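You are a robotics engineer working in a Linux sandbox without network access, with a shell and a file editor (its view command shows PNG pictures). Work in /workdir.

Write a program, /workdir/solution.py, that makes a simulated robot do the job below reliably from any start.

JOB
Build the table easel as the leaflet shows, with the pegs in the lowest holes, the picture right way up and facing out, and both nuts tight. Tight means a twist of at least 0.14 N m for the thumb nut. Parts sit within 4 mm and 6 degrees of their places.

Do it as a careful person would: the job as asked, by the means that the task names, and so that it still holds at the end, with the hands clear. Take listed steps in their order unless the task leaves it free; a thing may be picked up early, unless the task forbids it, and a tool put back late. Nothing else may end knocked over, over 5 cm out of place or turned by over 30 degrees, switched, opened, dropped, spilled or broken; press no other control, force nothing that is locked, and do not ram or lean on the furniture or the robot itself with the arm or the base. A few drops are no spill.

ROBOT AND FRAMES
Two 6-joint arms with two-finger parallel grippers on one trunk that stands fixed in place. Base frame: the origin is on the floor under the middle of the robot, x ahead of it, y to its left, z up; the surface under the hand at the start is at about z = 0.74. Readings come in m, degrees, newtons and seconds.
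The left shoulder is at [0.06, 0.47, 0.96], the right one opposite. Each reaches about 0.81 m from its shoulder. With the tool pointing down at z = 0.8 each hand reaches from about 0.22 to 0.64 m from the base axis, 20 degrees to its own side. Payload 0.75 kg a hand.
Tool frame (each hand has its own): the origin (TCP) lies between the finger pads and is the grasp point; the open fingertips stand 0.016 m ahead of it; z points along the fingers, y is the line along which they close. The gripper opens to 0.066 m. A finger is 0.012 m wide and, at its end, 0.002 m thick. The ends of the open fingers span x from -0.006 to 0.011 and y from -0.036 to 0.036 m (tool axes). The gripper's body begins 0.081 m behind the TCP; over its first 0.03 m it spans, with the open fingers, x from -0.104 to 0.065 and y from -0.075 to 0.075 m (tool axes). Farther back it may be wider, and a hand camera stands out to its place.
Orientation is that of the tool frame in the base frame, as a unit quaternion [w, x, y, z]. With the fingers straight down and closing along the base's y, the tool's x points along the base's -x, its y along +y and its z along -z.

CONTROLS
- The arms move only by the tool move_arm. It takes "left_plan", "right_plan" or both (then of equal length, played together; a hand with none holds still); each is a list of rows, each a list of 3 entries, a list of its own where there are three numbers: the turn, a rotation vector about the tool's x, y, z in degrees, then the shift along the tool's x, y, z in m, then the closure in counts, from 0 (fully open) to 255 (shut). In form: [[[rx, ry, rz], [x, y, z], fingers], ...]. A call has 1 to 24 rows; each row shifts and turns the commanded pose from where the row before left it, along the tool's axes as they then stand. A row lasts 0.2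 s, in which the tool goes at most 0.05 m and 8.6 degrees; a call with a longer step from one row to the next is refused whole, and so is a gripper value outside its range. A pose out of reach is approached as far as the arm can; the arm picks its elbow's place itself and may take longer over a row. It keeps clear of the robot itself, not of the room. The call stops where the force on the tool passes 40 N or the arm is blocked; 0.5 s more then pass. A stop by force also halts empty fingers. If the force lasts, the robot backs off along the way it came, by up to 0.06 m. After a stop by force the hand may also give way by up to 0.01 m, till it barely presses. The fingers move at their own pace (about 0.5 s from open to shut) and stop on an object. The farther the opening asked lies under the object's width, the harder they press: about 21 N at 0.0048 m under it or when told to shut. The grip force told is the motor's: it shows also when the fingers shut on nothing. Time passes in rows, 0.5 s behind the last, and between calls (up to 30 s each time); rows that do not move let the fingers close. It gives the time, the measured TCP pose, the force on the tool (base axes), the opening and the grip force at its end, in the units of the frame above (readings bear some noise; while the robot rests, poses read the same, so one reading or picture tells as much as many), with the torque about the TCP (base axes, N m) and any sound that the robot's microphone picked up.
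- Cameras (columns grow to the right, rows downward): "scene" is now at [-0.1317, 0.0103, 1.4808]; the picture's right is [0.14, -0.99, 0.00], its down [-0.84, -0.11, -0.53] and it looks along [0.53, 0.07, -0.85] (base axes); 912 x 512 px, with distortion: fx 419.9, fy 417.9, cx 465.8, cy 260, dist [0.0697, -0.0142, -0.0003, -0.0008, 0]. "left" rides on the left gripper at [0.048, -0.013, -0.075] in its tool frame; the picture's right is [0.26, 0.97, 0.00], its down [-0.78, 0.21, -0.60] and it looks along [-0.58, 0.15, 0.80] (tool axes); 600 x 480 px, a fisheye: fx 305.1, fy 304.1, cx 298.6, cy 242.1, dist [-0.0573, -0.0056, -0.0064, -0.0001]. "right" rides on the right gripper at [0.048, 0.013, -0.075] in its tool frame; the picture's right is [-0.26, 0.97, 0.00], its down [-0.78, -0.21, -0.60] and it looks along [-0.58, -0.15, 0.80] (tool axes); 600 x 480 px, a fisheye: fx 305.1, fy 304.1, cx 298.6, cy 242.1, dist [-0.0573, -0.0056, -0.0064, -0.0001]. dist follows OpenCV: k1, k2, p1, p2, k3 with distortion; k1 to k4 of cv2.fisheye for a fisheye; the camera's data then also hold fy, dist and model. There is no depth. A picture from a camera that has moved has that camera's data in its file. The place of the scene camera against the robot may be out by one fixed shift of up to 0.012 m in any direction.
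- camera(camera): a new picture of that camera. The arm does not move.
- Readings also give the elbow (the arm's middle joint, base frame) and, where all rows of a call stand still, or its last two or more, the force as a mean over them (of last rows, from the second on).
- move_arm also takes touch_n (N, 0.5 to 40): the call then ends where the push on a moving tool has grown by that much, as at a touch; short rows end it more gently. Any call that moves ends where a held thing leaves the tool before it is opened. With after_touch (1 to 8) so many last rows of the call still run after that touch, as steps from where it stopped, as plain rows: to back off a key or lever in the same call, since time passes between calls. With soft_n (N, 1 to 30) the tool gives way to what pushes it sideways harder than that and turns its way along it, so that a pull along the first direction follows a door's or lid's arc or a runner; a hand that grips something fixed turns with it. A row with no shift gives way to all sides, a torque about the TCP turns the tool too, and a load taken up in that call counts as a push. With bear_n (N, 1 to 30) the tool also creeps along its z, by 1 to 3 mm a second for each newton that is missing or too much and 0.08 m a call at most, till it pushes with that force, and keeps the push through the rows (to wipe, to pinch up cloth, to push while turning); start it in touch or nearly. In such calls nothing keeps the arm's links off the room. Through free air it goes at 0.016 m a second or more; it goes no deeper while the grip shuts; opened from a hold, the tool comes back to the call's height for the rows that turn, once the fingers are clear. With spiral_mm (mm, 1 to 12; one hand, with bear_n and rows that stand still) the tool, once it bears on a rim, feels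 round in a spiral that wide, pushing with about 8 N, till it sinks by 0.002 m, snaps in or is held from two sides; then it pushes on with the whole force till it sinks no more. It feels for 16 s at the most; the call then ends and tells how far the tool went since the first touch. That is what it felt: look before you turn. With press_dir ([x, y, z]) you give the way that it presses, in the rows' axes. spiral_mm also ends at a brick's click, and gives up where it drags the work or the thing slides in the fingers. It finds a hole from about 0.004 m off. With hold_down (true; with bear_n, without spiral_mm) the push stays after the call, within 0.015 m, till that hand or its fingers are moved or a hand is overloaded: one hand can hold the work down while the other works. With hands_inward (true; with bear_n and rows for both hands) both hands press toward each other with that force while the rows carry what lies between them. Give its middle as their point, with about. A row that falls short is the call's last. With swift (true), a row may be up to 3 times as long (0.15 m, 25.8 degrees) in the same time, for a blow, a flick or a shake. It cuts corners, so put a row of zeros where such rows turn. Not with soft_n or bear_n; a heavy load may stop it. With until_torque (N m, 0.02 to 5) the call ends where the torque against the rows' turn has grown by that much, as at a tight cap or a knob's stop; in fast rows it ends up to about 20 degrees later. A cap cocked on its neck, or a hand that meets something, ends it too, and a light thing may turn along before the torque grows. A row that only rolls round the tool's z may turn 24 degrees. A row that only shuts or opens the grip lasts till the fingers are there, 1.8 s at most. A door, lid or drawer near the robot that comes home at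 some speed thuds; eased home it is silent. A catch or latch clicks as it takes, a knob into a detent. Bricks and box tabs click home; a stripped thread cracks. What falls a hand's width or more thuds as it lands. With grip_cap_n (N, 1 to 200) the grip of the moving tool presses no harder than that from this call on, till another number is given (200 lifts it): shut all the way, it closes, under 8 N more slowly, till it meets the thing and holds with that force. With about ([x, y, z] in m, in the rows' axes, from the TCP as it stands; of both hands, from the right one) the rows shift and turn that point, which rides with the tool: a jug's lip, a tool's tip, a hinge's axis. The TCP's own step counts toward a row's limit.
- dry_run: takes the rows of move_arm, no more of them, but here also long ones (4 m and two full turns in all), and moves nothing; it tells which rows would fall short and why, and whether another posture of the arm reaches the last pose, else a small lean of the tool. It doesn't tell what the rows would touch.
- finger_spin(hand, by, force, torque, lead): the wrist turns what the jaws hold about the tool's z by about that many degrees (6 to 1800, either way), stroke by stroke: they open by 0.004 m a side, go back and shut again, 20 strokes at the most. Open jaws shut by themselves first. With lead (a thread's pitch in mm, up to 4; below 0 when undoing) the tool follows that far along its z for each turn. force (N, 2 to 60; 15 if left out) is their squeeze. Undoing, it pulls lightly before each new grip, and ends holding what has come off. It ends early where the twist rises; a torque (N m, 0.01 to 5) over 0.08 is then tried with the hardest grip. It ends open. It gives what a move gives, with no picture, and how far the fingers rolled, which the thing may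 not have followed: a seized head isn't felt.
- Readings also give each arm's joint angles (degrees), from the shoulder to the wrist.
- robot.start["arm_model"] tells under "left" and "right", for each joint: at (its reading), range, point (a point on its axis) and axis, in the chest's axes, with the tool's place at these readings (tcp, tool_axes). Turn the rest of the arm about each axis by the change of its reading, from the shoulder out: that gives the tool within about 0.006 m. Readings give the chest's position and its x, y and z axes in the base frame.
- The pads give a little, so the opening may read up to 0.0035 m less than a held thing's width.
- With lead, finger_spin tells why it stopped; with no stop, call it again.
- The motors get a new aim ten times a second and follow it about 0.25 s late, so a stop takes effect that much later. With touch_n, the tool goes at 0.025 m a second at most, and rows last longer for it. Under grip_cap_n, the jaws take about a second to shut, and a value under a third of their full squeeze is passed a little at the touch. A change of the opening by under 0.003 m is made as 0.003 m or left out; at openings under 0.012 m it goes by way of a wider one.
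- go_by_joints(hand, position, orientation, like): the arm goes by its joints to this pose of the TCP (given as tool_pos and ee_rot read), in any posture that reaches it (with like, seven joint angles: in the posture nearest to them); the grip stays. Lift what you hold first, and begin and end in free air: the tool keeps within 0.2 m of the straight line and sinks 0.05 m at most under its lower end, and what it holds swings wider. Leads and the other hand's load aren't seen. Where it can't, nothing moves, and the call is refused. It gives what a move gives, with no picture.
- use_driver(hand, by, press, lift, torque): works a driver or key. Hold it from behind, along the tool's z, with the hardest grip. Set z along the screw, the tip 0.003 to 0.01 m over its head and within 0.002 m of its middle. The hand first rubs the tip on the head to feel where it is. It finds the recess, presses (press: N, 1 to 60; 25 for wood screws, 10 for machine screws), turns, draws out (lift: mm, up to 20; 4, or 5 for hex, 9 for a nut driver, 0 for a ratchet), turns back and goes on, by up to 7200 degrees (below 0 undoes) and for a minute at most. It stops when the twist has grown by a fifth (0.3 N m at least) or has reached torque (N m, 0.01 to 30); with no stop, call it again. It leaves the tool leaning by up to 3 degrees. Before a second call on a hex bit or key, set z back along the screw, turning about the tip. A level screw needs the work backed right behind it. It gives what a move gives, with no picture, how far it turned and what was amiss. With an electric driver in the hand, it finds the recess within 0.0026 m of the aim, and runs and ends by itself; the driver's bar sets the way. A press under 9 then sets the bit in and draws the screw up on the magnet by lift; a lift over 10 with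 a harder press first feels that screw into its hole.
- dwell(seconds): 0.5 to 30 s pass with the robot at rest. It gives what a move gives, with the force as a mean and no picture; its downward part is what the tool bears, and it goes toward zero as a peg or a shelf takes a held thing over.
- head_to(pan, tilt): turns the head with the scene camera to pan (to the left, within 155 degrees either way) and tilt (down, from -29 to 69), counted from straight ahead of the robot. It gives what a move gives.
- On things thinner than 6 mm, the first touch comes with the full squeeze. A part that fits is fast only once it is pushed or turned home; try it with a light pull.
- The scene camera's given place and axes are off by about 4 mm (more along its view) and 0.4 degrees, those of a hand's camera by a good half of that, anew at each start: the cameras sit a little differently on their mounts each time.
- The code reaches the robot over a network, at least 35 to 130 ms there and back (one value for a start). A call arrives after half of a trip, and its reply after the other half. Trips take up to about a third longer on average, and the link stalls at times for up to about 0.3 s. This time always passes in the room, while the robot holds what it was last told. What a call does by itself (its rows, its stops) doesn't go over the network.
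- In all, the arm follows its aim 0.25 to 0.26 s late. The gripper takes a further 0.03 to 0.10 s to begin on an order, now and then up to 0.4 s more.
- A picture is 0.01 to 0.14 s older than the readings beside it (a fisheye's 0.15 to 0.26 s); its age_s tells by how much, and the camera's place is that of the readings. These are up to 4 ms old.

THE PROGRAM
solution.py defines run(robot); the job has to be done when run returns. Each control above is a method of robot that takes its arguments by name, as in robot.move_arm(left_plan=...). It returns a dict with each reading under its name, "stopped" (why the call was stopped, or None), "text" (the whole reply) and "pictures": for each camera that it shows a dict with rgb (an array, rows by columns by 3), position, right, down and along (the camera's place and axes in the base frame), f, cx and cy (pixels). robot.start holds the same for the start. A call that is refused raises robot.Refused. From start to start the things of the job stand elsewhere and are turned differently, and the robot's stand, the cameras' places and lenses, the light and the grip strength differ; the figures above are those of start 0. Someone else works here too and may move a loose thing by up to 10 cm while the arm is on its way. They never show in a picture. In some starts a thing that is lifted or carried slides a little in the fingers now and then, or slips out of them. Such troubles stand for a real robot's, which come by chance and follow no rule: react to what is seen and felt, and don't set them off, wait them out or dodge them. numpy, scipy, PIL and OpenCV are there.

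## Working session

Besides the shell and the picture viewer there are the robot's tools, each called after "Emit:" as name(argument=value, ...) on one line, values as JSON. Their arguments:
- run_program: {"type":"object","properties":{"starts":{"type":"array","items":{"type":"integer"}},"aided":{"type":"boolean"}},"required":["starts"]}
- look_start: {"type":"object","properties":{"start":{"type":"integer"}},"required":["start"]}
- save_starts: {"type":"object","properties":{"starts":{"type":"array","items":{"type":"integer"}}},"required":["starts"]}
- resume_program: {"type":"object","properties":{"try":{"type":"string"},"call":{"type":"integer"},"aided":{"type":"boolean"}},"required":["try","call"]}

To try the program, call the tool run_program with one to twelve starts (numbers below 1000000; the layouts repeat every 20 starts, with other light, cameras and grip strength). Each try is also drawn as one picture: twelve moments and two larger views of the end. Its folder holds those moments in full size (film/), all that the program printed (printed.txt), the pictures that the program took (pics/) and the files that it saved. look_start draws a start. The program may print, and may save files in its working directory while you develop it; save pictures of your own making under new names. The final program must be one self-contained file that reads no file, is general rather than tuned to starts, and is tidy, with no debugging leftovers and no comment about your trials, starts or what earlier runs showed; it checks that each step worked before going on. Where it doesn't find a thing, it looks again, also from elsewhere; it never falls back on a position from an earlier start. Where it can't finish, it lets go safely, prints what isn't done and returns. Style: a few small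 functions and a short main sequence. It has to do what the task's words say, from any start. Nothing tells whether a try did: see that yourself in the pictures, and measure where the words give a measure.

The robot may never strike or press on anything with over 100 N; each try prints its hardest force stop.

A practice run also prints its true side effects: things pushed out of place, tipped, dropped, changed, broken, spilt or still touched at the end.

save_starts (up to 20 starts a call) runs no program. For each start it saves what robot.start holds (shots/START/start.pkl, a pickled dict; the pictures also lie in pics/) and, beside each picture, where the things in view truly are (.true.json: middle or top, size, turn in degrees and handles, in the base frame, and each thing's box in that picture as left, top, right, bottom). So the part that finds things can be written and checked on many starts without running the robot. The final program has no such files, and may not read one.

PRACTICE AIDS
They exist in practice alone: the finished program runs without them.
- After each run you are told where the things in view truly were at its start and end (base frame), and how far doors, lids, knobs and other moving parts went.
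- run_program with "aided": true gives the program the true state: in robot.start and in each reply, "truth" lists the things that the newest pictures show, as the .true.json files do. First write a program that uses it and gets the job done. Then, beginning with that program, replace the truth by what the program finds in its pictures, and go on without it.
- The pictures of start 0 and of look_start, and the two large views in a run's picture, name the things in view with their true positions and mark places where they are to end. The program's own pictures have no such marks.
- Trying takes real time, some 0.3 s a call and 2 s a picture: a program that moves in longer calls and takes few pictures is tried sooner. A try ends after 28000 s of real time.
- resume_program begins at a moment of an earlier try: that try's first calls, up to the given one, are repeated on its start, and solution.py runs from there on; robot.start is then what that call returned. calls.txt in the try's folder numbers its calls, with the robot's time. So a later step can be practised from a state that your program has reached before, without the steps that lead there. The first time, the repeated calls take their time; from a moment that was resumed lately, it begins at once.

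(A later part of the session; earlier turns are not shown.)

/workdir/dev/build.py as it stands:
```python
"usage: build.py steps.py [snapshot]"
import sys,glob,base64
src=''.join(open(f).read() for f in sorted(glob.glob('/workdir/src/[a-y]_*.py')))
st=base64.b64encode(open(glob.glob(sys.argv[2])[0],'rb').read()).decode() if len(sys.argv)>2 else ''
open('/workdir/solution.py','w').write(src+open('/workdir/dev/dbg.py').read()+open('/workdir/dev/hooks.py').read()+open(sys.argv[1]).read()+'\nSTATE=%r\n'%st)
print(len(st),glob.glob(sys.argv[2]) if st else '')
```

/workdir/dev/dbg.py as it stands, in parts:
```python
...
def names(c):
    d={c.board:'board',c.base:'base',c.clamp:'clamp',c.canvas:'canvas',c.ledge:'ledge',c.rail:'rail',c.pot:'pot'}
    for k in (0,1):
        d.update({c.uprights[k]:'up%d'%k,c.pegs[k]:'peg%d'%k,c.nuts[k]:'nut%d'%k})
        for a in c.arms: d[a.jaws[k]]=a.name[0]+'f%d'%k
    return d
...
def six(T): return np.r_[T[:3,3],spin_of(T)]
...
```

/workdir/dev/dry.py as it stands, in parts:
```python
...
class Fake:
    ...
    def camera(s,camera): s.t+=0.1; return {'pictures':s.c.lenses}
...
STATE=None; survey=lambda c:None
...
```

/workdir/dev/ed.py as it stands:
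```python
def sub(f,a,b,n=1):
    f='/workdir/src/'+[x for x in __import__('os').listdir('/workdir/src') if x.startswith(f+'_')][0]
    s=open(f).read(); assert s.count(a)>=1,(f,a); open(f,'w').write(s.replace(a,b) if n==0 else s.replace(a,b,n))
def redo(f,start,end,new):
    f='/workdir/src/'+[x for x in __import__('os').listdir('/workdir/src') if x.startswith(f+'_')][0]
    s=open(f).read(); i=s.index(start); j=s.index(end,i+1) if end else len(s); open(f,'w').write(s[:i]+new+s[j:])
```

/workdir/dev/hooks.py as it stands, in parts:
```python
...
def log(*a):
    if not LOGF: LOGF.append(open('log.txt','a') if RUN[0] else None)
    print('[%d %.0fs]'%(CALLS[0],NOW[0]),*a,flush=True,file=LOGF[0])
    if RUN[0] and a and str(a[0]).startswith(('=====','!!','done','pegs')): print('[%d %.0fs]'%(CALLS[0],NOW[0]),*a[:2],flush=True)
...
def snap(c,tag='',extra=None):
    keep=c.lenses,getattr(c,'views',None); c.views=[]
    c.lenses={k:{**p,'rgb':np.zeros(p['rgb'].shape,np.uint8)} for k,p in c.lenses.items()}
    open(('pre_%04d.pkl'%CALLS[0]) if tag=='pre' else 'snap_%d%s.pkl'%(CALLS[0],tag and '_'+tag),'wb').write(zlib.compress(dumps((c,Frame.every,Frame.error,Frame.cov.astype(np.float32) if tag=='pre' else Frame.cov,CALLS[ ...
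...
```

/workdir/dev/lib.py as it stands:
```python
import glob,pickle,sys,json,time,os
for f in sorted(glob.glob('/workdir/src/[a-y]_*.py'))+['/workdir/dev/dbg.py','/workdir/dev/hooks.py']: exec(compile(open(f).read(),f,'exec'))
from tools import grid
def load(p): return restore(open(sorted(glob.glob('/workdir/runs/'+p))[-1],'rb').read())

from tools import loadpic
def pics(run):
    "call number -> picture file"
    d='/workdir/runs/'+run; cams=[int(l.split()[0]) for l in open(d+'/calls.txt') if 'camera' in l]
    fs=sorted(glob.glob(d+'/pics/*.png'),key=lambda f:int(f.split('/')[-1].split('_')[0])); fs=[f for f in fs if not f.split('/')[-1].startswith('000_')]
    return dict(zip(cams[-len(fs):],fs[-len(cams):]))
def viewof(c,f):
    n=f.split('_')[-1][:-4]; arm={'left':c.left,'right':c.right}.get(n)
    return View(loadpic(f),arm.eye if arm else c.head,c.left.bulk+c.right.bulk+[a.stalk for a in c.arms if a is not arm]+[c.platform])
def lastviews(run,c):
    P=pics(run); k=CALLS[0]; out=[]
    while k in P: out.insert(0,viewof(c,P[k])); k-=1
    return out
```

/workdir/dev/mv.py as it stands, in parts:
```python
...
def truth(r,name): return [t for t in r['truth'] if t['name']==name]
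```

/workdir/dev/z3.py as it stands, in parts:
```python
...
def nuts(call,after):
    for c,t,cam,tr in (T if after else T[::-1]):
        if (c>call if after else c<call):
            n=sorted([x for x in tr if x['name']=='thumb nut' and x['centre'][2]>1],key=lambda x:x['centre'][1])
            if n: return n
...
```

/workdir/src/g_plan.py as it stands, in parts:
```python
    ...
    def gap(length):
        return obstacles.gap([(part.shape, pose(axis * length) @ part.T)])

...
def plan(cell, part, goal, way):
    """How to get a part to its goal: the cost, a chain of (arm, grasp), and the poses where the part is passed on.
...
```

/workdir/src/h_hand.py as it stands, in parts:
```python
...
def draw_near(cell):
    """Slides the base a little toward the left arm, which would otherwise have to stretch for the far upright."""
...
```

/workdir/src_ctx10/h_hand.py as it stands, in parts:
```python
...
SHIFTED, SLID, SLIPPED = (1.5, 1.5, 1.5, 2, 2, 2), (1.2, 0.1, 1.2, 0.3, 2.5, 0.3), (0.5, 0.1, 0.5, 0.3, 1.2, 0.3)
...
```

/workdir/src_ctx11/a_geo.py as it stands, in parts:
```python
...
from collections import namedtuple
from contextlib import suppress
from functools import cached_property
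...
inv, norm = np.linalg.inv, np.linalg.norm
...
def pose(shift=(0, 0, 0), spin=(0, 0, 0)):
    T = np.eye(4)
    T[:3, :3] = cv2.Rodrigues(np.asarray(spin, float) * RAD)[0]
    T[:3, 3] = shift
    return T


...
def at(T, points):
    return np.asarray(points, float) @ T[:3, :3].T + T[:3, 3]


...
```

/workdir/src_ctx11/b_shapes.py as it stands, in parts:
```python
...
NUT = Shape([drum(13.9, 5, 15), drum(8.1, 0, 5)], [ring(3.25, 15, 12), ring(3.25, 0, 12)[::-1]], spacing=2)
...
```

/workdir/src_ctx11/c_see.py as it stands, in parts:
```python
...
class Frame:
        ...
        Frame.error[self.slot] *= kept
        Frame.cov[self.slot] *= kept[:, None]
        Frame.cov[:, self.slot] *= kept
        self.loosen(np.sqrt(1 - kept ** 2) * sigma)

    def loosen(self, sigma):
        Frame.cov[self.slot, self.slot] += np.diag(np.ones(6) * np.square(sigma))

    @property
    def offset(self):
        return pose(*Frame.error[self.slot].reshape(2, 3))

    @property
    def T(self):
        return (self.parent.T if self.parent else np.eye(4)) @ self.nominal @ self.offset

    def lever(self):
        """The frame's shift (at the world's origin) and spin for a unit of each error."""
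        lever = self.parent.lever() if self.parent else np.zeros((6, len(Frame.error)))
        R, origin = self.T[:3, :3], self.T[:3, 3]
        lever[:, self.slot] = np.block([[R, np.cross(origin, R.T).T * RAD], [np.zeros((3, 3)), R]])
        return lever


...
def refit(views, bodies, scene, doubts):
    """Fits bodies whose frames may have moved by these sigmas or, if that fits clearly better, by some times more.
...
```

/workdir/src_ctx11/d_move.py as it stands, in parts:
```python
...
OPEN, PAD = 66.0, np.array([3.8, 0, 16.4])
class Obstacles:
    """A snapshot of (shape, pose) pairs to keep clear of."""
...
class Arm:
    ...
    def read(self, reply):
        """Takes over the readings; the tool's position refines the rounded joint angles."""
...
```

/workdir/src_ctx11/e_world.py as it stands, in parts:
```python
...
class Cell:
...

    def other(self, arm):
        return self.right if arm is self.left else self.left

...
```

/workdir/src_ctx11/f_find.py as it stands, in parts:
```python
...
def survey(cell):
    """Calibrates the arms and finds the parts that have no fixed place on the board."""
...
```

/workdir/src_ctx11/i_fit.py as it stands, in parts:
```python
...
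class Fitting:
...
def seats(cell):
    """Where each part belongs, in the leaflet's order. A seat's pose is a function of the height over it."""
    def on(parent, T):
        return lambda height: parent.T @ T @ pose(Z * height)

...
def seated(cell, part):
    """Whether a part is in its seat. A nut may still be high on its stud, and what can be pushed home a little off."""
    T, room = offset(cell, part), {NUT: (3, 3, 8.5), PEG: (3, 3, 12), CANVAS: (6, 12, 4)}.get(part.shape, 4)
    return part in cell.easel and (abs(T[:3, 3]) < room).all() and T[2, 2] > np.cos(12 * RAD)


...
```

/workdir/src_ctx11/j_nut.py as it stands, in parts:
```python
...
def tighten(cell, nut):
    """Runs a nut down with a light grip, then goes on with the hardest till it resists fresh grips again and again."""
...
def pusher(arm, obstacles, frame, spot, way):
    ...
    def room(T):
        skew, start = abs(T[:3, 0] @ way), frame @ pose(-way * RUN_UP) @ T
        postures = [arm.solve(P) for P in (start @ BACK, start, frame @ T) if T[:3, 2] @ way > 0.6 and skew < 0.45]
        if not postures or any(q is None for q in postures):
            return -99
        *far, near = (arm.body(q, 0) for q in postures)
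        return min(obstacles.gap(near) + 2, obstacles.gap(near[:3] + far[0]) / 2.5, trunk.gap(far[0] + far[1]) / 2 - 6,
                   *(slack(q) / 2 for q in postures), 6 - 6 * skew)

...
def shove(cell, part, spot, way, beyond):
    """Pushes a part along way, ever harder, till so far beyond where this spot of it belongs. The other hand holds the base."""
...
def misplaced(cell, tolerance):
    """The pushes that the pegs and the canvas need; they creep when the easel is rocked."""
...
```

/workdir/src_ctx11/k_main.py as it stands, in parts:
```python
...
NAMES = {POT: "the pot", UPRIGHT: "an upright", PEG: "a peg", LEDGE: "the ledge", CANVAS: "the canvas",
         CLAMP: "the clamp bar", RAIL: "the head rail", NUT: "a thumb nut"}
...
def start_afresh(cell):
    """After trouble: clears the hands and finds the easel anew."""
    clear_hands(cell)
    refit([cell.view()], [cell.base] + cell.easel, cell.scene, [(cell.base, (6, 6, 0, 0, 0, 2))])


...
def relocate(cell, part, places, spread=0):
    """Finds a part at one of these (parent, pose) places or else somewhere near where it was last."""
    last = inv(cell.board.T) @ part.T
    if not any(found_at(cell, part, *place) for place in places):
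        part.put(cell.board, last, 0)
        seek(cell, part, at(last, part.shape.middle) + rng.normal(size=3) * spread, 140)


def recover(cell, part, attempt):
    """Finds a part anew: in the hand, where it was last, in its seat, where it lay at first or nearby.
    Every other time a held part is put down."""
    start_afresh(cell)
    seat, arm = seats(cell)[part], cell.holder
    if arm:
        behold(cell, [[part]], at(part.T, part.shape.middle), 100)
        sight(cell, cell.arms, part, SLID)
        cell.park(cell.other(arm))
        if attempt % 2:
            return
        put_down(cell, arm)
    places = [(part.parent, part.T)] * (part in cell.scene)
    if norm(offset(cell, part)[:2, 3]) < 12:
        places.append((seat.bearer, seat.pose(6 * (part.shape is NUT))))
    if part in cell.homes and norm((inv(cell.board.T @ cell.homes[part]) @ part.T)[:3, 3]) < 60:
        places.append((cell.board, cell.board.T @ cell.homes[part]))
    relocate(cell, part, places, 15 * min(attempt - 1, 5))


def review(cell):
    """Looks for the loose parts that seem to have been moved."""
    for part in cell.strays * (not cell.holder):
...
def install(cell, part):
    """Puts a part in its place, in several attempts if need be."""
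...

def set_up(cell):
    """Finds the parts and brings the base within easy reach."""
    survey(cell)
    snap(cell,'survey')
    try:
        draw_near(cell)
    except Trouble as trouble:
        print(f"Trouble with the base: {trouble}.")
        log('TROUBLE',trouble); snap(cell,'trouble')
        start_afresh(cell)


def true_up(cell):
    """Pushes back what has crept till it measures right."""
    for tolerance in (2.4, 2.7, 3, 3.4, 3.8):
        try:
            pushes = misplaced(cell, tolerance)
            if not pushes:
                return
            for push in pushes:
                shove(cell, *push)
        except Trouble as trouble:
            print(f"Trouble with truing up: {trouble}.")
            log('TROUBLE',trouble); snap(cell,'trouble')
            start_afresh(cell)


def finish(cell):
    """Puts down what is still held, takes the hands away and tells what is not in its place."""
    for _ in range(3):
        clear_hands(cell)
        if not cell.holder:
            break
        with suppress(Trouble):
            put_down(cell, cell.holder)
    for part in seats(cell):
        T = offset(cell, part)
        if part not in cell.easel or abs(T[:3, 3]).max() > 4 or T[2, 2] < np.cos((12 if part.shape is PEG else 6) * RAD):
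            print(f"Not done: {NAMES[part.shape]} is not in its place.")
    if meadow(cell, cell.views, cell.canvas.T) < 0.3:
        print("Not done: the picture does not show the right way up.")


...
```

```bash
cd /workdir/dev; export OMP_NUM_THREADS=1; cat > e14.py <<'E'
from ed import *
redo('e','''    @property
    def strays(self):''','''    def other(self, arm):''','''    @property
    def loose(self):
        return [part for part in self.scene if part.parent is self.board and part is not self.base]

    @property
    def strays(self):
        """The loose parts whose edges have lately not been where they should be."""
        return [part for part, (hits, count) in self.matches.items()
                if part in self.loose and not part.shape.black and hits < 0.38 * (count - 40)]

''')
sub('k','''    relocate(cell, part, places, 15 * min(attempt - 1, 5))
''','''    relocate(cell, part, places, 15 * min(attempt - 1, 5))
    for other in cell.loose:
        if other is not part and Obstacles([(part.shape, part.T)]).gap([(other.shape, other.T)]) < 25:
            refit(cell.views, [other], cell.scene, [(other, SHIFTED)])
''')
redo('k','def true_up(cell):','def finish(cell):','''def true_up(cell):
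    """Pushes back what has crept till it measures right."""
    for tolerance in (2.4, 2.7, 3, 3.4, 3.8):
        pushes = None
        with recovering(cell, "measuring"):
            pushes = misplaced(cell, tolerance)
        if pushes == []:
            return
        for push in pushes or []:
            with recovering(cell, NAMES[push[0].shape]):
                shove(cell, *push)


''')
redo('k','def set_up(cell):','def true_up(cell):','''@contextmanager
def recovering(cell, what):
    """Tells of trouble in a step that is not vital, and goes on."""
    try:
        yield
    except Trouble as trouble:
        print(f"Trouble with {what}: {trouble}.")
        log('TROUBLE',trouble); snap(cell,'trouble')
        start_afresh(cell)


def set_up(cell):
    """Finds the parts and brings the base within easy reach."""
    survey(cell)
    snap(cell,'survey')
    with recovering(cell, "the base"):
        draw_near(cell)


''')
sub('a','from contextlib import suppress','from contextlib import contextmanager, suppress')
E
python e14.py
cat > z33.py <<'E'
exec(open("lib.py").read())
c=load('031_start34/snap_626_trouble.pkl'); c.views=lastviews('031_start34',c); print(len(c.views))
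part=c.clamp
for other in c.loose:
    if other is not part and Obstacles([(part.shape, part.T)]).gap([(other.shape, other.T)]) < 25:
        print(names(c)[other],six(inv(c.board.T)@other.T),refit(c.views, [other], c.scene, [(other, SHIFTED)]),six(inv(c.board.T)@other.T))
s=seats(c)[part]; g=s.pose(0)
for k in range(3):
    cost,legs,spots=plan(c,part,g,g[:3,2]*(s.entry+15)); print(round(cost,1),[(a.name,at(g.T,PAD).round(),g.T[:3,2].round(1)) for a,g in legs])
import pickle
T=pickle.load(open('../runs/031_start34/truth.pkl','rb'))
for t in T:
    if t[0]==626: print([x for x in t[3] if 'rail' in str(x) or 'clamp' in str(x)])
E
python z33.py
```

```text
1
rail [  60.54 -265.27    8.87    0.15   -0.56    0.23] 0.981042654028436 [  64.73 -266.32    7.02    0.46    0.35   -9.22]
131.6 [('right', array([ -8., -73.,   5.]), array([ 0. ,  0.7, -0.7]))]
130.8 [('right', array([ -8., -74.,   4.]), array([ 0. ,  0.3, -1. ])), ('left', array([-8., 27.,  6.]), array([ 0. , -1. , -0.3]))]
131.7 [('right', array([ -8., -46.,   4.]), array([ 0. , -0.3, -1. ])), ('left', array([-8., 57.,  6.]), array([ 0. , -0.9, -0.5]))]
[{'name': 'canvas clamp bar', 'centre': [0.406, -0.21, 0.762], 'size': [0.17, 0.049, 0.02], 'yaw': -96.0, 'tilt': 20, 'foot_top_z': [0.743, 0.781]}, {'name': 'easel head rail', 'centre': [0.454, -0.216, 0.764], 'size': [0.16, 0.022, 0.012], 'yaw': -99.0, 'tilt': 0, 'foot_top_z': [0.758, 0.77]}]
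```

```bash
cd /workdir/dev; export OMP_NUM_THREADS=1; cat > s6.py <<'E'
import resource,os
def steps(c):
    if not STATE: set_up(c)
    try:
        for part in list(seats(c))[:LAST]:
            log('=====',names(c)[part],time.ctime(),'cpu %.0f'%time.process_time(),'rss %.0f'%(resource.getrusage(0).ru_maxrss/1e3))
            if not (STATE and part.shape is not NUT and seated(c,part)): install(c,part)
            if part.shape is NUT:
                log('===== true',time.ctime()); snap(c,'tight')
                true_up(c)
    except Trouble as trouble: print('Not done:',trouble); log('GAVE UP',trouble)
    finish(c)
    for p in seats(c): log('  end',names(c)[p],six(offset(c,p)))
    c.robot.camera(camera='scene')
    log('done',time.ctime())
    if all(n in c.easel for n in c.nuts):
        log('recheck nut0')
        try: tighten(c,c.nuts[0])
        except Trouble as trouble: log('recheck trouble',trouble)
        finish(c); c.robot.camera(camera='scene')
LAST=11
E
timeout 500 python dry.py 031_start28 > /tmp/b.txt 2>&1; grep -E "shove|steady|TROUBLE|Trouble|cpu|Error|Not done" /tmp/b.txt | tail; python build.py s6.py
```

```text
[416 590s] ===== rail Mon Dec 28 16:40:52 2026 cpu 58 rss 108
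[452 652s] ===== nut0 Mon Dec 28 16:41:00 2026 cpu 67 rss 184
[633 1001s] shove peg0 0.8495941 right (array([-0.21, -0.22, -0.95]), array([-0.88, -0.39,  0.28]))
[636 1010s] steady left 5.997489553064945
[660 1050s] shove peg1 0.7428589 left (array([-0.2 ,  0.39, -0.9 ]), array([-0.88,  0.34,  0.34]))
[662 1056s] steady right 5.999261559403462
[686 1099s] shove canvas 5.998869816791535 right (array([-0.01,  1.  ,  0.1 ]), array([ 1. , -0. ,  0.1]))
[689 1107s] steady left 5.998404353437924
[733 1195s] ===== nut1 Mon Dec 28 16:42:23 2026 cpu 149 rss 184
cpu 160.86295986175537
0 
```

```bash
cd /workdir/dev; python - <<'E'
from ed import *
sub('j','obstacles.gap(near) + 2,','obstacles.gap(near) + 2.5,')
E
python build.py s6.py
```

```text
0 
```

Emit:
run_program(starts=[24,26,29,30,32,36,38,39,40,48,53,54], aided=true)

```text
start 24: the program ran to its end; ended at 2638 s after 1804 calls; force stops 0; side effects: none; picture: runs/032_start24/film.png
truly, at the start (base frame, m): easel upright middle [0.428, 0.165, 0.769], turned -90.0 degrees; ledge peg middle [0.478, 0.343, 0.777], turned -90.0 degrees; easel upright middle [0.428, 0.215, 0.769], turned -90.0 degrees; ledge peg middle [0.478, 0.287, 0.777], turned -90.0 degrees; canvas ledge middle [0.343, -0.265, 0.761], turned -90.0 degrees; flower canvas middle [0.564, -0.265, 0.812], turned -90.0 degrees; canvas clamp bar middle [0.427, -0.265, 0.762], turned -90.0 degrees; easel head rail middle [0.499, -0.265, 0.764], turned -90.0 degrees; blue dipper pot middle [0.555, 0.362, 0.772], turned 139.0 degrees; thumb nut middle [0.421, 0.281, 0.756], turned 63.0 degrees; thumb nut middle [0.399, 0.387, 0.756], turned 0.0 degrees; easel base middle [0.469, 0.0, 0.776], turned -90.0 degrees; easel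 work board middle [0.439, 0.0, 0.764], turned -90.0 degrees
truly, at the end (base frame, m): easel upright middle [0.509, -0.056, 0.898], turned 87.0 degrees; ledge peg middle [0.5, 0.065, 0.83], turned -71.0 degrees; easel upright middle [0.516, 0.063, 0.898], turned 87.0 degrees; ledge peg middle [0.493, -0.055, 0.83], turned -90.0 degrees; canvas ledge middle [0.495, 0.005, 0.85], turned -93.0 degrees; flower canvas middle [0.496, 0.006, 0.918], turned -93.0 degrees; canvas clamp bar middle [0.516, 0.004, 0.983], turned -93.0 degrees; easel head rail middle [0.529, 0.003, 1.016], turned -93.0 degrees; blue dipper pot middle [0.402, 0.009, 0.779], turned 44.0 degrees; thumb nut middle [0.527, -0.056, 1.03], turned 36.0 degrees; thumb nut middle [0.534, 0.062, 1.03], turned -39.0 degrees; painted red t-shirt middle [0.427, -0.616, 0.772], its own corners (two of the hem, then the upper outer ends) [[0.348, -0.62, 0.741], [0.42, -0.612, 0.741], [0.476, -0.714, 0.741], [0.372, -0.539, 0.741]], the middle of its top edge [0.511, -0.638, 0.745], 21% lying open
[67 172s] ===== pot
[128 245s] ===== up0
[187 328s] ===== up1
[261 440s] ===== peg0
[342 547s] ===== peg1
[420 646s] ===== ledge
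[530 845s] ===== canvas
[601 937s] ===== clamp
[664 1026s] ===== rail
Trouble with the head rail: it binds.
[851 1303s] ===== nut0
[1279 1906s] ===== true Mon Dec 28 17:40:10 2026
[1302 1948s] ===== nut1
[1701 2497s] ===== true Mon Dec 28 17:58:12 2026
[1737 2562s] done Mon Dec 28 17:59:22 2026

start 26: the program ran to its end; ended at 2713 s after 1809 calls; force stops 0; side effects: none; picture: runs/032_start26/film.png
truly, at the start (base frame, m): easel upright middle [0.478, 0.115, 0.769], turned -90.0 degrees; ledge peg middle [0.528, 0.293, 0.777], turned -90.0 degrees; easel upright middle [0.478, 0.165, 0.769], turned -90.0 degrees; ledge peg middle [0.528, 0.237, 0.777], turned -90.0 degrees; canvas ledge middle [0.393, -0.315, 0.761], turned -90.0 degrees; flower canvas middle [0.614, -0.315, 0.812], turned -90.0 degrees; canvas clamp bar middle [0.477, -0.315, 0.762], turned -90.0 degrees; easel head rail middle [0.549, -0.315, 0.764], turned -90.0 degrees; blue dipper pot middle [0.373, 0.24, 0.772], turned 79.0 degrees; thumb nut middle [0.433, 0.239, 0.756], turned -18.0 degrees; thumb nut middle [0.346, 0.342, 0.756], turned -175.0 degrees; easel work board middle [0.489, -0.05, 0.764], turned -90.0 degrees; easel base middle [0.519, -0.05, 0.776], turned -90.0 degrees
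truly, at the end (base frame, m): easel upright middle [0.531, -0.085, 0.898], turned -90.0 degrees; ledge peg middle [0.515, 0.035, 0.83], turned -91.0 degrees; easel upright middle [0.53, 0.034, 0.898], turned 90.0 degrees; canvas ledge middle [0.513, -0.025, 0.85], turned -90.0 degrees; flower canvas middle [0.514, -0.023, 0.918], turned -90.0 degrees; canvas clamp bar middle [0.534, -0.025, 0.983], turned -90.0 degrees; easel head rail middle [0.547, -0.025, 1.016], turned -89.0 degrees; blue dipper pot middle [0.421, -0.026, 0.779], turned 48.0 degrees; thumb nut middle [0.549, 0.034, 1.03], turned 172.0 degrees; thumb nut middle [0.549, -0.084, 1.03], turned 50.0 degrees; painted red t-shirt middle [0.477, -0.666, 0.772], its own corners (two of the hem, then the upper outer ends) [[0.398, -0.67, 0.741], [0.47, -0.662, 0.741], [0.526, -0.764, 0.741], [0.422, -0.589, 0.741]], the middle of its top edge [0.561, -0.688, 0.745], 21% lying open
[98 227s] ===== pot
[150 301s] ===== up0
[242 438s] ===== up1
[318 533s] ===== peg0
[397 634s] ===== peg1
[463 725s] ===== ledge
[569 911s] ===== canvas
[632 1000s] ===== clamp
[691 1099s] ===== rail
[781 1251s] ===== nut0
[1233 1886s] ===== true Mon Dec 28 17:38:03 2026
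[1256 1932s] ===== nut1
[1276 1967s] !! stopped in row 6 (left hand): the held thing left the tool; the commanded pose is now the measured one
Trouble with a thumb nut: the left arm fell short: stopped in row 6 (left hand): the held thing left the tool; the commanded pose is now the measured one.
[1715 2577s] ===== true Mon Dec 28 17:59:33 2026
[1748 2642s] done Mon Dec 28 18:00:41 2026

start 29: the program ran to its end; ended at 3106 s after 2044 calls; force stops 0; side effects: none; picture: runs/032_start29/film.png
truly, at the start (base frame, m): easel upright middle [0.478, 0.115, 0.769], turned -90.0 degrees; ledge peg middle [0.528, 0.293, 0.777], turned -90.0 degrees; easel upright middle [0.478, 0.165, 0.769], turned -90.0 degrees; ledge peg middle [0.528, 0.237, 0.777], turned -90.0 degrees; canvas ledge middle [0.393, -0.315, 0.761], turned -90.0 degrees; flower canvas middle [0.614, -0.315, 0.812], turned -90.0 degrees; canvas clamp bar middle [0.477, -0.315, 0.762], turned -90.0 degrees; easel head rail middle [0.549, -0.315, 0.764], turned -90.0 degrees; blue dipper pot middle [0.541, 0.363, 0.769], turned 85.0 degrees; thumb nut middle [0.349, 0.252, 0.756], turned -56.0 degrees; thumb nut middle [0.438, 0.275, 0.756], turned -124.0 degrees; easel base middle [0.519, -0.05, 0.776], turned -90.0 degrees; easel work board middle [0.489, -0.05, 0.764], turned -90.0 degrees
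truly, at the end (base frame, m): easel upright middle [0.538, -0.082, 0.898], turned -93.0 degrees; ledge peg middle [0.527, 0.038, 0.83], turned -92.0 degrees; easel upright middle [0.543, 0.037, 0.898], turned 87.0 degrees; ledge peg middle [0.522, -0.081, 0.83], turned -89.0 degrees; canvas ledge middle [0.523, -0.022, 0.85], turned -92.0 degrees; flower canvas middle [0.524, -0.021, 0.918], turned -92.0 degrees; canvas clamp bar middle [0.544, -0.022, 0.983], turned -93.0 degrees; easel head rail middle [0.558, -0.023, 1.016], turned -92.0 degrees; blue dipper pot middle [0.43, -0.019, 0.779], turned 99.0 degrees; thumb nut middle [0.556, -0.082, 1.03], turned 78.0 degrees; thumb nut middle [0.561, 0.036, 1.03], turned 156.0 degrees; painted red t-shirt middle [0.477, -0.666, 0.772], its own corners (two of the hem, then the upper outer ends) [[0.398, -0.67, 0.741], [0.47, -0.662, 0.741], [0.526, -0.764, 0.741], [0.422, -0.589, 0.741]], the middle of its top edge [0.561, -0.688, 0.745], 21% lying open
[128 298s] ===== pot
[183 380s] ===== up0
Trouble with an upright: a thing beside it has been moved.
[325 595s] ===== up1
[392 687s] ===== peg0
[473 786s] ===== peg1
[544 886s] ===== ledge
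[656 1072s] ===== canvas
[717 1157s] ===== clamp
[806 1322s] ===== rail
[894 1474s] ===== nut0
[1351 2125s] ===== true Mon Dec 28 17:41:56 2026
[1429 2287s] ===== nut1
[1942 2944s] ===== true Mon Dec 28 18:07:46 2026
[1982 3035s] done Mon Dec 28 18:09:16 2026

start 30: the program ran to its end; ended at 2320 s after 1542 calls; force stops 0; side effects: none; picture: runs/032_start30/film.png
truly, at the start (base frame, m): easel upright middle [0.378, 0.215, 0.769], turned -90.0 degrees; ledge peg middle [0.428, 0.393, 0.777], turned -90.0 degrees; easel upright middle [0.378, 0.265, 0.769], turned -90.0 degrees; ledge peg middle [0.428, 0.337, 0.777], turned -90.0 degrees; canvas ledge middle [0.293, -0.215, 0.761], turned -90.0 degrees; flower canvas middle [0.514, -0.215, 0.812], turned -90.0 degrees; canvas clamp bar middle [0.377, -0.215, 0.762], turned -90.0 degrees; easel head rail middle [0.452, -0.168, 0.763], turned 81.0 degrees; blue dipper pot middle [0.519, 0.387, 0.772], turned 41.0 degrees; thumb nut middle [0.258, 0.373, 0.756], turned 131.0 degrees; thumb nut middle [0.317, 0.44, 0.756], turned -170.0 degrees; easel base middle [0.419, 0.05, 0.776], turned -90.0 degrees; easel work board middle [0.389, 0.05, 0.764], turned -90.0 degrees; blue tray middle [0.649, -0.135, 0.752], turned -90.0 degrees; easel leaflet middle [0.694, 0.304, 0.873], turned -87.0 degrees
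truly, at the end (base frame, m): easel upright middle [0.459, -0.007, 0.898], turned 86.0 degrees; easel upright middle [0.467, 0.112, 0.898], turned 86.0 degrees; canvas ledge middle [0.446, 0.054, 0.85], turned -94.0 degrees; flower canvas middle [0.446, 0.055, 0.918], turned -94.0 degrees; canvas clamp bar middle [0.467, 0.052, 0.983], turned -94.0 degrees; easel head rail middle [0.481, 0.051, 1.016], turned 86.0 degrees; blue dipper pot middle [0.352, 0.06, 0.779], turned -52.0 degrees; thumb nut middle [0.478, -0.008, 1.03], turned 111.0 degrees; thumb nut middle [0.486, 0.111, 1.03], turned 155.0 degrees; painted red t-shirt middle [0.377, -0.566, 0.772], its own corners (two of the hem, then the upper outer ends) [[0.298, -0.57, 0.741], [0.37, -0.562, 0.741], [0.426, -0.664, 0.741], [0.322, -0.489, 0.741]], the middle of its top edge [0.461, -0.588, 0.745], 21% lying open; fabric paint middle [0.374, -0.86, 0.831], turned -90.0 degrees
[68 181s] ===== pot
Trouble with the pot: it is not where it was.
[140 296s] ===== up0
[199 374s] ===== up1
[258 463s] ===== peg0
[325 550s] ===== peg1
[389 639s] ===== ledge
[462 752s] ===== canvas
[534 849s] ===== clamp
[595 934s] ===== rail
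[655 1026s] ===== nut0
[976 1498s] !! stopped in row 2 (right hand): the held thing left the tool; the commanded pose is now the measured one
Trouble with a thumb nut: the right arm fell short: stopped in row 2 (right hand): the held thing left the tool; the commanded pose is now the measured one.
[1091 1653s] ===== true Mon Dec 28 17:30:51 2026
[1115 1700s] ===== nut1
[1450 2190s] ===== true Mon Dec 28 17:46:33 2026
[1482 2253s] done Mon Dec 28 17:47:37 2026

start 32: the program ran to its end; ended at 2918 s after 1933 calls; force stops 0; side effects: none; picture: runs/032_start32/film.png
truly, at the start (base frame, m): easel upright middle [0.478, 0.165, 0.769], turned -90.0 degrees; ledge peg middle [0.528, 0.343, 0.777], turned -90.0 degrees; easel upright middle [0.478, 0.215, 0.769], turned -90.0 degrees; ledge peg middle [0.528, 0.287, 0.777], turned -90.0 degrees; canvas ledge middle [0.362, -0.217, 0.761], turned -91.0 degrees; flower canvas middle [0.614, -0.265, 0.812], turned -90.0 degrees; canvas clamp bar middle [0.477, -0.265, 0.762], turned -90.0 degrees; easel head rail middle [0.538, -0.222, 0.764], turned 90.0 degrees; blue dipper pot middle [0.574, 0.393, 0.772], turned -16.0 degrees; thumb nut middle [0.503, 0.261, 0.756], turned 141.0 degrees; thumb nut middle [0.438, 0.317, 0.756], turned 31.0 degrees; easel base middle [0.519, 0.0, 0.776], turned -90.0 degrees; easel work board middle [0.489, 0.0, 0.764], turned -90.0 degrees
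truly, at the end (base frame, m): easel upright middle [0.554, -0.061, 0.898], turned -90.0 degrees; ledge peg middle [0.539, 0.059, 0.83], turned -79.0 degrees; easel upright middle [0.554, 0.058, 0.898], turned 90.0 degrees; canvas ledge middle [0.537, -0.001, 0.85], turned -90.0 degrees; flower canvas middle [0.538, -0.002, 0.918], turned -90.0 degrees; canvas clamp bar middle [0.558, -0.001, 0.983], turned -90.0 degrees; easel head rail middle [0.572, -0.002, 1.016], turned 91.0 degrees; blue dipper pot middle [0.444, -0.002, 0.779], turned -79.0 degrees; thumb nut middle [0.573, 0.058, 1.03], turned 27.0 degrees; thumb nut middle [0.573, -0.061, 1.03], turned 174.0 degrees; painted red t-shirt middle [0.477, -0.616, 0.772], its own corners (two of the hem, then the upper outer ends) [[0.398, -0.62, 0.741], [0.47, -0.612, 0.741], [0.526, -0.714, 0.741], [0.422, -0.539, 0.741]], the middle of its top edge [0.561, -0.638, 0.745], 21% lying open
[68 175s] ===== pot
Trouble with the pot: it is not where it was.
[181 362s] ===== up0
[272 494s] ===== up1
[330 577s] ===== peg0
[418 689s] ===== peg1
[475 772s] ===== ledge
[573 934s] ===== canvas
[643 1029s] ===== clamp
[737 1188s] ===== rail
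[800 1291s] ===== nut0
Trouble with a thumb nut: it is not where it was.
Trouble with a thumb nut: the fingers missed it.
[1421 2162s] ===== true Mon Dec 28 17:42:18 2026
[1449 2233s] ===== nut1
[1858 2802s] ===== true Mon Dec 28 18:01:36 2026
[1889 2864s] done Mon Dec 28 18:02:40 2026

start 36: the program ran to its end; ended at 3050 s after 1930 calls; force stops 0; side effects: none; picture: runs/032_start36/film.png
truly, at the start (base frame, m): easel upright middle [0.478, 0.115, 0.769], turned -90.0 degrees; ledge peg middle [0.528, 0.293, 0.777], turned -90.0 degrees; easel upright middle [0.478, 0.165, 0.769], turned -90.0 degrees; ledge peg middle [0.528, 0.237, 0.777], turned -90.0 degrees; canvas ledge middle [0.393, -0.315, 0.761], turned -90.0 degrees; flower canvas middle [0.614, -0.315, 0.812], turned -90.0 degrees; canvas clamp bar middle [0.477, -0.315, 0.762], turned -90.0 degrees; easel head rail middle [0.549, -0.315, 0.764], turned -90.0 degrees; blue dipper pot middle [0.553, 0.344, 0.772], turned 102.0 degrees; thumb nut middle [0.364, 0.234, 0.756], turned 100.0 degrees; thumb nut middle [0.491, 0.336, 0.756], turned 146.0 degrees; easel base middle [0.519, -0.05, 0.776], turned -90.0 degrees; easel work board middle [0.489, -0.05, 0.764], turned -90.0 degrees; easel leaflet middle [0.781, 0.135, 0.873], turned -92.0 degrees
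truly, at the end (base frame, m): easel upright middle [0.545, -0.085, 0.898], turned -89.0 degrees; ledge peg middle [0.526, 0.035, 0.83], turned -84.0 degrees; easel upright middle [0.542, 0.035, 0.898], turned 91.0 degrees; canvas ledge middle [0.525, -0.025, 0.85], turned -89.0 degrees; flower canvas middle [0.526, -0.023, 0.918], turned -89.0 degrees; canvas clamp bar middle [0.547, -0.025, 0.983], turned -89.0 degrees; easel head rail middle [0.561, -0.025, 1.016], turned 92.0 degrees; blue dipper pot middle [0.432, -0.028, 0.779], turned 14.0 degrees; thumb nut middle [0.563, -0.084, 1.03], turned -77.0 degrees; thumb nut middle [0.56, 0.035, 1.03], turned 48.0 degrees; painted red t-shirt middle [0.477, -0.666, 0.772], its own corners (two of the hem, then the upper outer ends) [[0.398, -0.67, 0.741], [0.47, -0.662, 0.741], [0.526, -0.764, 0.741], [0.422, -0.589, 0.741]], the middle of its top edge [0.561, -0.688, 0.745], 21% lying open
[92 227s] ===== pot
[148 312s] ===== up0
[243 459s] ===== up1
[305 549s] ===== peg0
[411 678s] ===== peg1
[484 779s] ===== ledge
[582 955s] ===== canvas
[649 1056s] ===== clamp
[741 1226s] ===== rail
[825 1378s] ===== nut0
[1278 2047s] ===== true Mon Dec 28 17:43:18 2026
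[1303 2106s] ===== nut1
[1785 2774s] ===== true Mon Dec 28 18:06:09 2026
[1888 2996s] done Mon Dec 28 18:10:49 2026

start 38: the program ran to its end; ended at 3268 s after 2188 calls; force stops 0; side effects: none; picture: runs/032_start38/film.png
truly, at the start (base frame, m): easel upright middle [0.478, 0.115, 0.769], turned -90.0 degrees; ledge peg middle [0.528, 0.293, 0.777], turned -90.0 degrees; easel upright middle [0.478, 0.165, 0.769], turned -90.0 degrees; ledge peg middle [0.528, 0.237, 0.777], turned -90.0 degrees; canvas ledge middle [0.393, -0.315, 0.761], turned -90.0 degrees; flower canvas middle [0.614, -0.315, 0.812], turned -90.0 degrees; canvas clamp bar middle [0.477, -0.315, 0.762], turned -90.0 degrees; easel head rail middle [0.576, -0.32, 0.755], turned 92.0 degrees; blue dipper pot middle [0.485, 0.346, 0.772], turned -131.0 degrees; thumb nut middle [0.362, 0.202, 0.756], turned 83.0 degrees; thumb nut middle [0.373, 0.252, 0.756], turned 60.0 degrees; easel base middle [0.519, -0.05, 0.776], turned -90.0 degrees; easel work board middle [0.489, -0.05, 0.764], turned -90.0 degrees
truly, at the end (base frame, m): easel upright middle [0.547, -0.076, 0.897], turned -88.0 degrees; ledge peg middle [0.528, 0.043, 0.83], turned -87.0 degrees; easel upright middle [0.544, 0.043, 0.897], turned 91.0 degrees; ledge peg middle [0.531, -0.076, 0.83], turned -92.0 degrees; canvas ledge middle [0.528, -0.017, 0.85], turned -89.0 degrees; flower canvas middle [0.53, -0.016, 0.918], turned -89.0 degrees; canvas clamp bar middle [0.55, -0.016, 0.983], turned -89.0 degrees; easel head rail middle [0.565, -0.017, 1.016], turned 92.0 degrees; blue dipper pot middle [0.434, -0.019, 0.779], turned -82.0 degrees; thumb nut middle [0.565, 0.044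, 1.029], turned -109.0 degrees; thumb nut middle [0.568, -0.076, 1.029], turned 165.0 degrees; painted red t-shirt middle [0.477, -0.666, 0.772], its own corners (two of the hem, then the upper outer ends) [[0.398, -0.67, 0.741], [0.47, -0.662, 0.741], [0.526, -0.764, 0.741], [0.422, -0.589, 0.741]], the middle of its top edge [0.561, -0.688, 0.745], 21% lying open
[95 230s] ===== pot
[173 363s] ===== up0
[263 499s] ===== up1
[293 556s] !! stopped in row 10 (left hand): the held thing left the tool; the commanded pose is now the measured one
Trouble with an upright: the left arm fell short: stopped in row 10 (left hand): the held thing left the tool; the commanded pose is now the measured one.
[378 686s] ===== peg0
Trouble with a peg: the left arm does not reach.
[619 1006s] ===== peg1
[691 1105s] ===== ledge
[804 1288s] ===== canvas
Trouble with the canvas: it cannot be put in as it is held.
[885 1419s] ===== clamp
[946 1519s] ===== rail
[1050 1682s] ===== nut0
[1527 2330s] ===== true Mon Dec 28 17:48:08 2026
[1554 2393s] ===== nut1
Trouble with a thumb nut: it is not where it was.
[2108 3142s] ===== true Mon Dec 28 18:15:19 2026
[2141 3211s] done Mon Dec 28 18:16:25 2026
[2180 3256s] !! stopped in row 1 (right hand): the held thing left the tool; the commanded pose is now the measured one

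start 39: the program ran to its end; ended at 2378 s after 1515 calls; force stops 0; side effects: none; picture: runs/032_start39/film.png
truly, at the start (base frame, m): easel upright middle [0.328, 0.165, 0.769], turned -90.0 degrees; ledge peg middle [0.378, 0.343, 0.777], turned -90.0 degrees; easel upright middle [0.328, 0.215, 0.769], turned -90.0 degrees; ledge peg middle [0.378, 0.287, 0.777], turned -90.0 degrees; canvas ledge middle [0.243, -0.265, 0.761], turned -90.0 degrees; flower canvas middle [0.464, -0.265, 0.812], turned -90.0 degrees; canvas clamp bar middle [0.327, -0.265, 0.762], turned -90.0 degrees; easel head rail middle [0.399, -0.265, 0.764], turned -90.0 degrees; blue dipper pot middle [0.235, 0.355, 0.772], turned -100.0 degrees; thumb nut middle [0.33, 0.268, 0.756], turned -33.0 degrees; thumb nut middle [0.342, 0.39, 0.756], turned 84.0 degrees; easel base middle [0.369, 0.0, 0.776], turned -90.0 degrees; easel work board middle [0.339, 0.0, 0.764], turned -90.0 degrees; easel leaflet middle [0.668, 0.18, 0.873], turned -100.0 degrees; blue tray middle [0.599, -0.185, 0.752], turned -90.0 degrees
truly, at the end (base frame, m): easel upright middle [0.403, -0.061, 0.898], turned 90.0 degrees; ledge peg middle [0.386, 0.058, 0.83], turned -67.0 degrees; easel upright middle [0.402, 0.058, 0.898], turned 90.0 degrees; canvas ledge middle [0.385, -0.001, 0.85], turned -90.0 degrees; flower canvas middle [0.386, -0.001, 0.918], turned -90.0 degrees; canvas clamp bar middle [0.406, -0.001, 0.983], turned -90.0 degrees; easel head rail middle [0.42, -0.001, 1.016], turned -89.0 degrees; blue dipper pot middle [0.292, -0.002, 0.779], turned 10.0 degrees; thumb nut middle [0.421, -0.06, 1.03], turned 66.0 degrees; thumb nut middle [0.421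, 0.059, 1.03], turned -3.0 degrees; painted red t-shirt middle [0.327, -0.616, 0.772], its own corners (two of the hem, then the upper outer ends) [[0.248, -0.62, 0.741], [0.32, -0.612, 0.741], [0.376, -0.714, 0.741], [0.272, -0.539, 0.741]], the middle of its top edge [0.411, -0.638, 0.745], 21% lying open
[70 186s] ===== pot
[120 249s] ===== up0
[175 334s] ===== up1
[235 425s] ===== peg0
[318 534s] ===== peg1
[380 624s] ===== ledge
[481 804s] ===== canvas
[550 896s] ===== clamp
[612 983s] ===== rail
[672 1073s] ===== nut0
Trouble with a thumb nut: no free way for the left arm.
[1027 1640s] ===== true Mon Dec 28 17:31:59 2026
[1051 1693s] ===== nut1
[1418 2236s] ===== true Mon Dec 28 17:48:31 2026
[1451 2302s] done Mon Dec 28 17:49:31 2026
Not done: the head rail is not in its place.

start 40: the program ran to its end; ended at 2662 s after 1703 calls; force stops 0; side effects: none; picture: runs/032_start40/film.png
truly, at the start (base frame, m): easel upright middle [0.328, 0.215, 0.769], turned -90.0 degrees; ledge peg middle [0.378, 0.393, 0.777], turned -90.0 degrees; easel upright middle [0.328, 0.265, 0.769], turned -90.0 degrees; ledge peg middle [0.378, 0.337, 0.777], turned -90.0 degrees; canvas ledge middle [0.243, -0.215, 0.761], turned -90.0 degrees; flower canvas middle [0.464, -0.215, 0.812], turned -90.0 degrees; canvas clamp bar middle [0.327, -0.215, 0.762], turned -90.0 degrees; easel head rail middle [0.369, -0.235, 0.76], turned 92.0 degrees; blue dipper pot middle [0.445, 0.326, 0.772], turned 108.0 degrees; thumb nut middle [0.315, 0.319, 0.756], turned 177.0 degrees; thumb nut middle [0.325, 0.414, 0.756], turned 87.0 degrees; easel base middle [0.369, 0.05, 0.776], turned -90.0 degrees; easel work board middle [0.339, 0.05, 0.764],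 turned -90.0 degrees; blue tray middle [0.599, -0.135, 0.752], turned -90.0 degrees; easel leaflet middle [0.629, 0.321, 0.873], turned -95.0 degrees
truly, at the end (base frame, m): easel upright middle [0.407, -0.011, 0.898], turned 91.0 degrees; easel upright middle [0.405, 0.108, 0.897], turned 91.0 degrees; canvas ledge middle [0.388, 0.049, 0.85], turned -89.0 degrees; flower canvas middle [0.389, 0.049, 0.918], turned -89.0 degrees; canvas clamp bar middle [0.41, 0.049, 0.983], turned -89.0 degrees; easel head rail middle [0.424, 0.05, 1.016], turned -89.0 degrees; blue dipper pot middle [0.296, 0.046, 0.779], turned 52.0 degrees; thumb nut middle [0.424, 0.109, 1.03], turned -72.0 degrees; thumb nut middle [0.426, -0.011, 1.03], turned 36.0 degrees; painted red t-shirt middle [0.327, -0.566, 0.772], its own corners (two of the hem, then the upper outer ends) [[0.248, -0.57, 0.741], [0.32, -0.562, 0.741], [0.376, -0.664, 0.741], [0.272, -0.489, 0.741]], the middle of its top edge [0.411, -0.588, 0.745], 21% lying open; fabric paint middle [0.324, -0.86, 0.831], turned -90.0 degrees; easel leaflet middle [0.629, 0.321, 0.873], turned -95.0 degrees; folded painted t-shirt middle [0.345, -0.855, 0.771], turned -89.0 degrees
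[75 188s] ===== pot
[127 256s] ===== up0
[184 335s] ===== up1
[249 434s] ===== peg0
Trouble with a peg: it has turned in the fingers.
[444 723s] ===== peg1
[511 819s] ===== ledge
[618 975s] ===== canvas
[681 1069s] ===== clamp
Trouble with the clamp bar: it is not where it was.
[787 1260s] ===== rail
[879 1405s] ===== nut0
[1266 1968s] ===== true Mon Dec 28 17:39:04 2026
[1289 2008s] ===== nut1
[1605 2518s] ===== true Mon Dec 28 17:54:49 2026
[1638 2586s] done Mon Dec 28 17:55:59 2026

start 48: the program ran to its end; ended at 3317 s after 1909 calls; force stops 0; side effects: none; picture: runs/032_start48/film.png
truly, at the start (base frame, m): easel upright middle [0.328, 0.165, 0.769], turned -90.0 degrees; ledge peg middle [0.378, 0.343, 0.777], turned -90.0 degrees; easel upright middle [0.328, 0.215, 0.769], turned -90.0 degrees; ledge peg middle [0.378, 0.287, 0.777], turned -90.0 degrees; canvas ledge middle [0.243, -0.265, 0.761], turned -90.0 degrees; flower canvas middle [0.464, -0.265, 0.812], turned -90.0 degrees; canvas clamp bar middle [0.327, -0.265, 0.762], turned -90.0 degrees; easel head rail middle [0.399, -0.265, 0.764], turned -90.0 degrees; blue dipper pot middle [0.471, 0.411, 0.769], turned -144.0 degrees; thumb nut middle [0.323, 0.276, 0.756], turned -116.0 degrees; thumb nut middle [0.273, 0.384, 0.756], turned -69.0 degrees; easel base middle [0.369, 0.0, 0.776], turned -90.0 degrees; easel work board middle [0.339, 0.0, 0.764], turned -90.0 degrees; blue tray middle [0.599, -0.185, 0.752], turned -90.0 degrees; easel leaflet middle [0.651, 0.213, 0.873], turned -96.0 degrees
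truly, at the end (base frame, m): easel upright middle [0.409, -0.056, 0.898], turned 92.0 degrees; ledge peg middle [0.389, 0.062, 0.83], turned -65.0 degrees; easel upright middle [0.404, 0.063, 0.898], turned 92.0 degrees; ledge peg middle [0.393, -0.057, 0.83], turned -84.0 degrees; canvas ledge middle [0.389, 0.003, 0.85], turned -88.0 degrees; flower canvas middle [0.391, 0.004, 0.918], turned -87.0 degrees; canvas clamp bar middle [0.41, 0.003, 0.983], turned -88.0 degrees; easel head rail middle [0.424, 0.004, 1.016], turned -87.0 degrees; blue dipper pot middle [0.297, -0.001, 0.779], turned 149.0 degrees; thumb nut middle [0.428, -0.056, 1.03], turned 4.0 degrees; thumb nut middle [0.423, 0.063, 1.03], turned -132.0 degrees; painted red t-shirt middle [0.327, -0.616, 0.772], its own corners (two of the hem, then the upper outer ends) [[0.248, -0.62, 0.741], [0.32, -0.612, 0.741], [0.376, -0.714, 0.741], [0.272, -0.539, 0.741]], the middle of its top edge [0.411, -0.638, 0.745], 21% lying open
[139 386s] ===== pot
[216 518s] ===== up0
Trouble with an upright: a thing beside it has been moved.
Trouble with an upright: it binds.
[467 936s] ===== up1
[527 1042s] ===== peg0
[589 1138s] ===== peg1
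[647 1224s] ===== ledge
[783 1508s] ===== canvas
Trouble with the canvas: it cannot be put in as it is held.
[859 1626s] ===== clamp
[922 1712s] ===== rail
[1005 1909s] ===== nut0
Trouble with a thumb nut: it is not where it was.
[1420 2522s] ===== true Mon Dec 28 17:50:37 2026
[1504 2688s] ===== nut1
[1828 3177s] ===== true Mon Dec 28 18:09:45 2026
[1863 3258s] done Mon Dec 28 18:11:03 2026

start 53: the program ran to its end; ended at 2900 s after 1967 calls; force stops 0; side effects: none; picture: runs/032_start53/film.png
truly, at the start (base frame, m): easel upright middle [0.478, 0.115, 0.769], turned -90.0 degrees; ledge peg middle [0.528, 0.293, 0.777], turned -90.0 degrees; easel upright middle [0.478, 0.165, 0.769], turned -90.0 degrees; ledge peg middle [0.528, 0.237, 0.777], turned -90.0 degrees; canvas ledge middle [0.393, -0.315, 0.761], turned -90.0 degrees; flower canvas middle [0.614, -0.315, 0.812], turned -90.0 degrees; canvas clamp bar middle [0.477, -0.315, 0.762], turned -90.0 degrees; easel head rail middle [0.539, -0.293, 0.764], turned -88.0 degrees; blue dipper pot middle [0.603, 0.327, 0.772], turned -50.0 degrees; thumb nut middle [0.42, 0.218, 0.756], turned 83.0 degrees; thumb nut middle [0.385, 0.362, 0.749], turned 35.0 degrees; easel base middle [0.519, -0.05, 0.776], turned -90.0 degrees; easel work board middle [0.489, -0.05, 0.764], turned -90.0 degrees
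truly, at the end (base frame, m): easel upright middle [0.537, -0.082, 0.897], turned -88.0 degrees; ledge peg middle [0.517, 0.037, 0.83], turned -87.0 degrees; easel upright middle [0.533, 0.038, 0.897], turned 92.0 degrees; canvas ledge middle [0.517, -0.022, 0.85], turned -88.0 degrees; flower canvas middle [0.518, -0.02, 0.918], turned -88.0 degrees; canvas clamp bar middle [0.54, -0.022, 0.982], turned -88.0 degrees; easel head rail middle [0.554, -0.02, 1.016], turned -88.0 degrees; blue dipper pot middle [0.423, -0.025, 0.779], turned -139.0 degrees; thumb nut middle [0.557, -0.081, 1.029], turned 145.0 degrees; thumb nut middle [0.553, 0.038, 1.029], turned 145.0 degrees; painted red t-shirt middle [0.477, -0.666, 0.772], its own corners (two of the hem, then the upper outer ends) [[0.398, -0.67, 0.741], [0.47, -0.662, 0.741], [0.526, -0.764, 0.741], [0.422, -0.589, 0.741]], the middle of its top edge [0.561, -0.688, 0.745], 21% lying open
[99 235s] ===== pot
[154 313s] ===== up0
[243 443s] ===== up1
[305 528s] ===== peg0
[394 635s] ===== peg1
[480 751s] ===== ledge
[593 926s] ===== canvas
[667 1023s] ===== clamp
[760 1180s] ===== rail
Trouble with the head rail: it binds.
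[921 1416s] ===== nut0
[1376 2029s] ===== true Mon Dec 28 17:41:33 2026
[1459 2201s] ===== nut1
[1888 2771s] ===== true Mon Dec 28 18:04:27 2026
[1922 2845s] done Mon Dec 28 18:05:39 2026

start 54: the program ran to its end; ended at 2522 s after 1596 calls; force stops 0; side effects: none; picture: runs/032_start54/film.png
truly, at the start (base frame, m): easel upright middle [0.378, 0.215, 0.769], turned -90.0 degrees; ledge peg middle [0.428, 0.393, 0.777], turned -90.0 degrees; easel upright middle [0.378, 0.265, 0.769], turned -90.0 degrees; ledge peg middle [0.428, 0.337, 0.777], turned -90.0 degrees; canvas ledge middle [0.281, -0.247, 0.761], turned 94.0 degrees; flower canvas middle [0.514, -0.215, 0.812], turned -90.0 degrees; canvas clamp bar middle [0.377, -0.215, 0.762], turned -90.0 degrees; easel head rail middle [0.449, -0.215, 0.764], turned -90.0 degrees; blue dipper pot middle [0.304, 0.432, 0.772], turned -80.0 degrees; thumb nut middle [0.295, 0.337, 0.756], turned -82.0 degrees; thumb nut middle [0.244, 0.411, 0.756], turned 117.0 degrees; easel base middle [0.419, 0.05, 0.776], turned -90.0 degrees; easel work board middle [0.389, 0.05, 0.764], turned -90.0 degrees; blue tray middle [0.649, -0.135, 0.752], turned -90.0 degrees
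truly, at the end (base frame, m): easel upright middle [0.454, -0.01, 0.898], turned 89.0 degrees; easel upright middle [0.456, 0.109, 0.898], turned 89.0 degrees; ledge peg middle [0.439, -0.01, 0.83], turned -87.0 degrees; canvas ledge middle [0.438, 0.05, 0.85], turned -91.0 degrees; flower canvas middle [0.439, 0.051, 0.918], turned -91.0 degrees; canvas clamp bar middle [0.459, 0.05, 0.983], turned -91.0 degrees; easel head rail middle [0.473, 0.049, 1.016], turned -91.0 degrees; blue dipper pot middle [0.345, 0.051, 0.779], turned -36.0 degrees; thumb nut middle [0.473, -0.01, 1.03], turned -154.0 degrees; thumb nut middle [0.475, 0.109, 1.03], turned 165.0 degrees; painted red t-shirt middle [0.377, -0.566, 0.772], its own corners (two of the hem, then the upper outer ends) [[0.298, -0.57, 0.741], [0.37, -0.562, 0.741], [0.426, -0.664, 0.741], [0.322, -0.489, 0.741]], the middle of its top edge [0.461, -0.588, 0.745], 21% lying open; fabric paint middle [0.374, -0.86, 0.831], turned -90.0 degrees
[68 190s] ===== pot
[119 257s] ===== up0
[177 340s] ===== up1
[246 442s] ===== peg0
[305 526s] ===== peg1
[387 640s] ===== ledge
[502 848s] ===== canvas
[566 937s] ===== clamp
[623 1024s] ===== rail
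[681 1112s] ===== nut0
[1103 1724s] ===== true Mon Dec 28 17:33:22 2026
[1129 1787s] ===== nut1
[1512 2372s] ===== true Mon Dec 28 17:51:41 2026
[1548 2461s] done Mon Dec 28 17:53:13 2026
```

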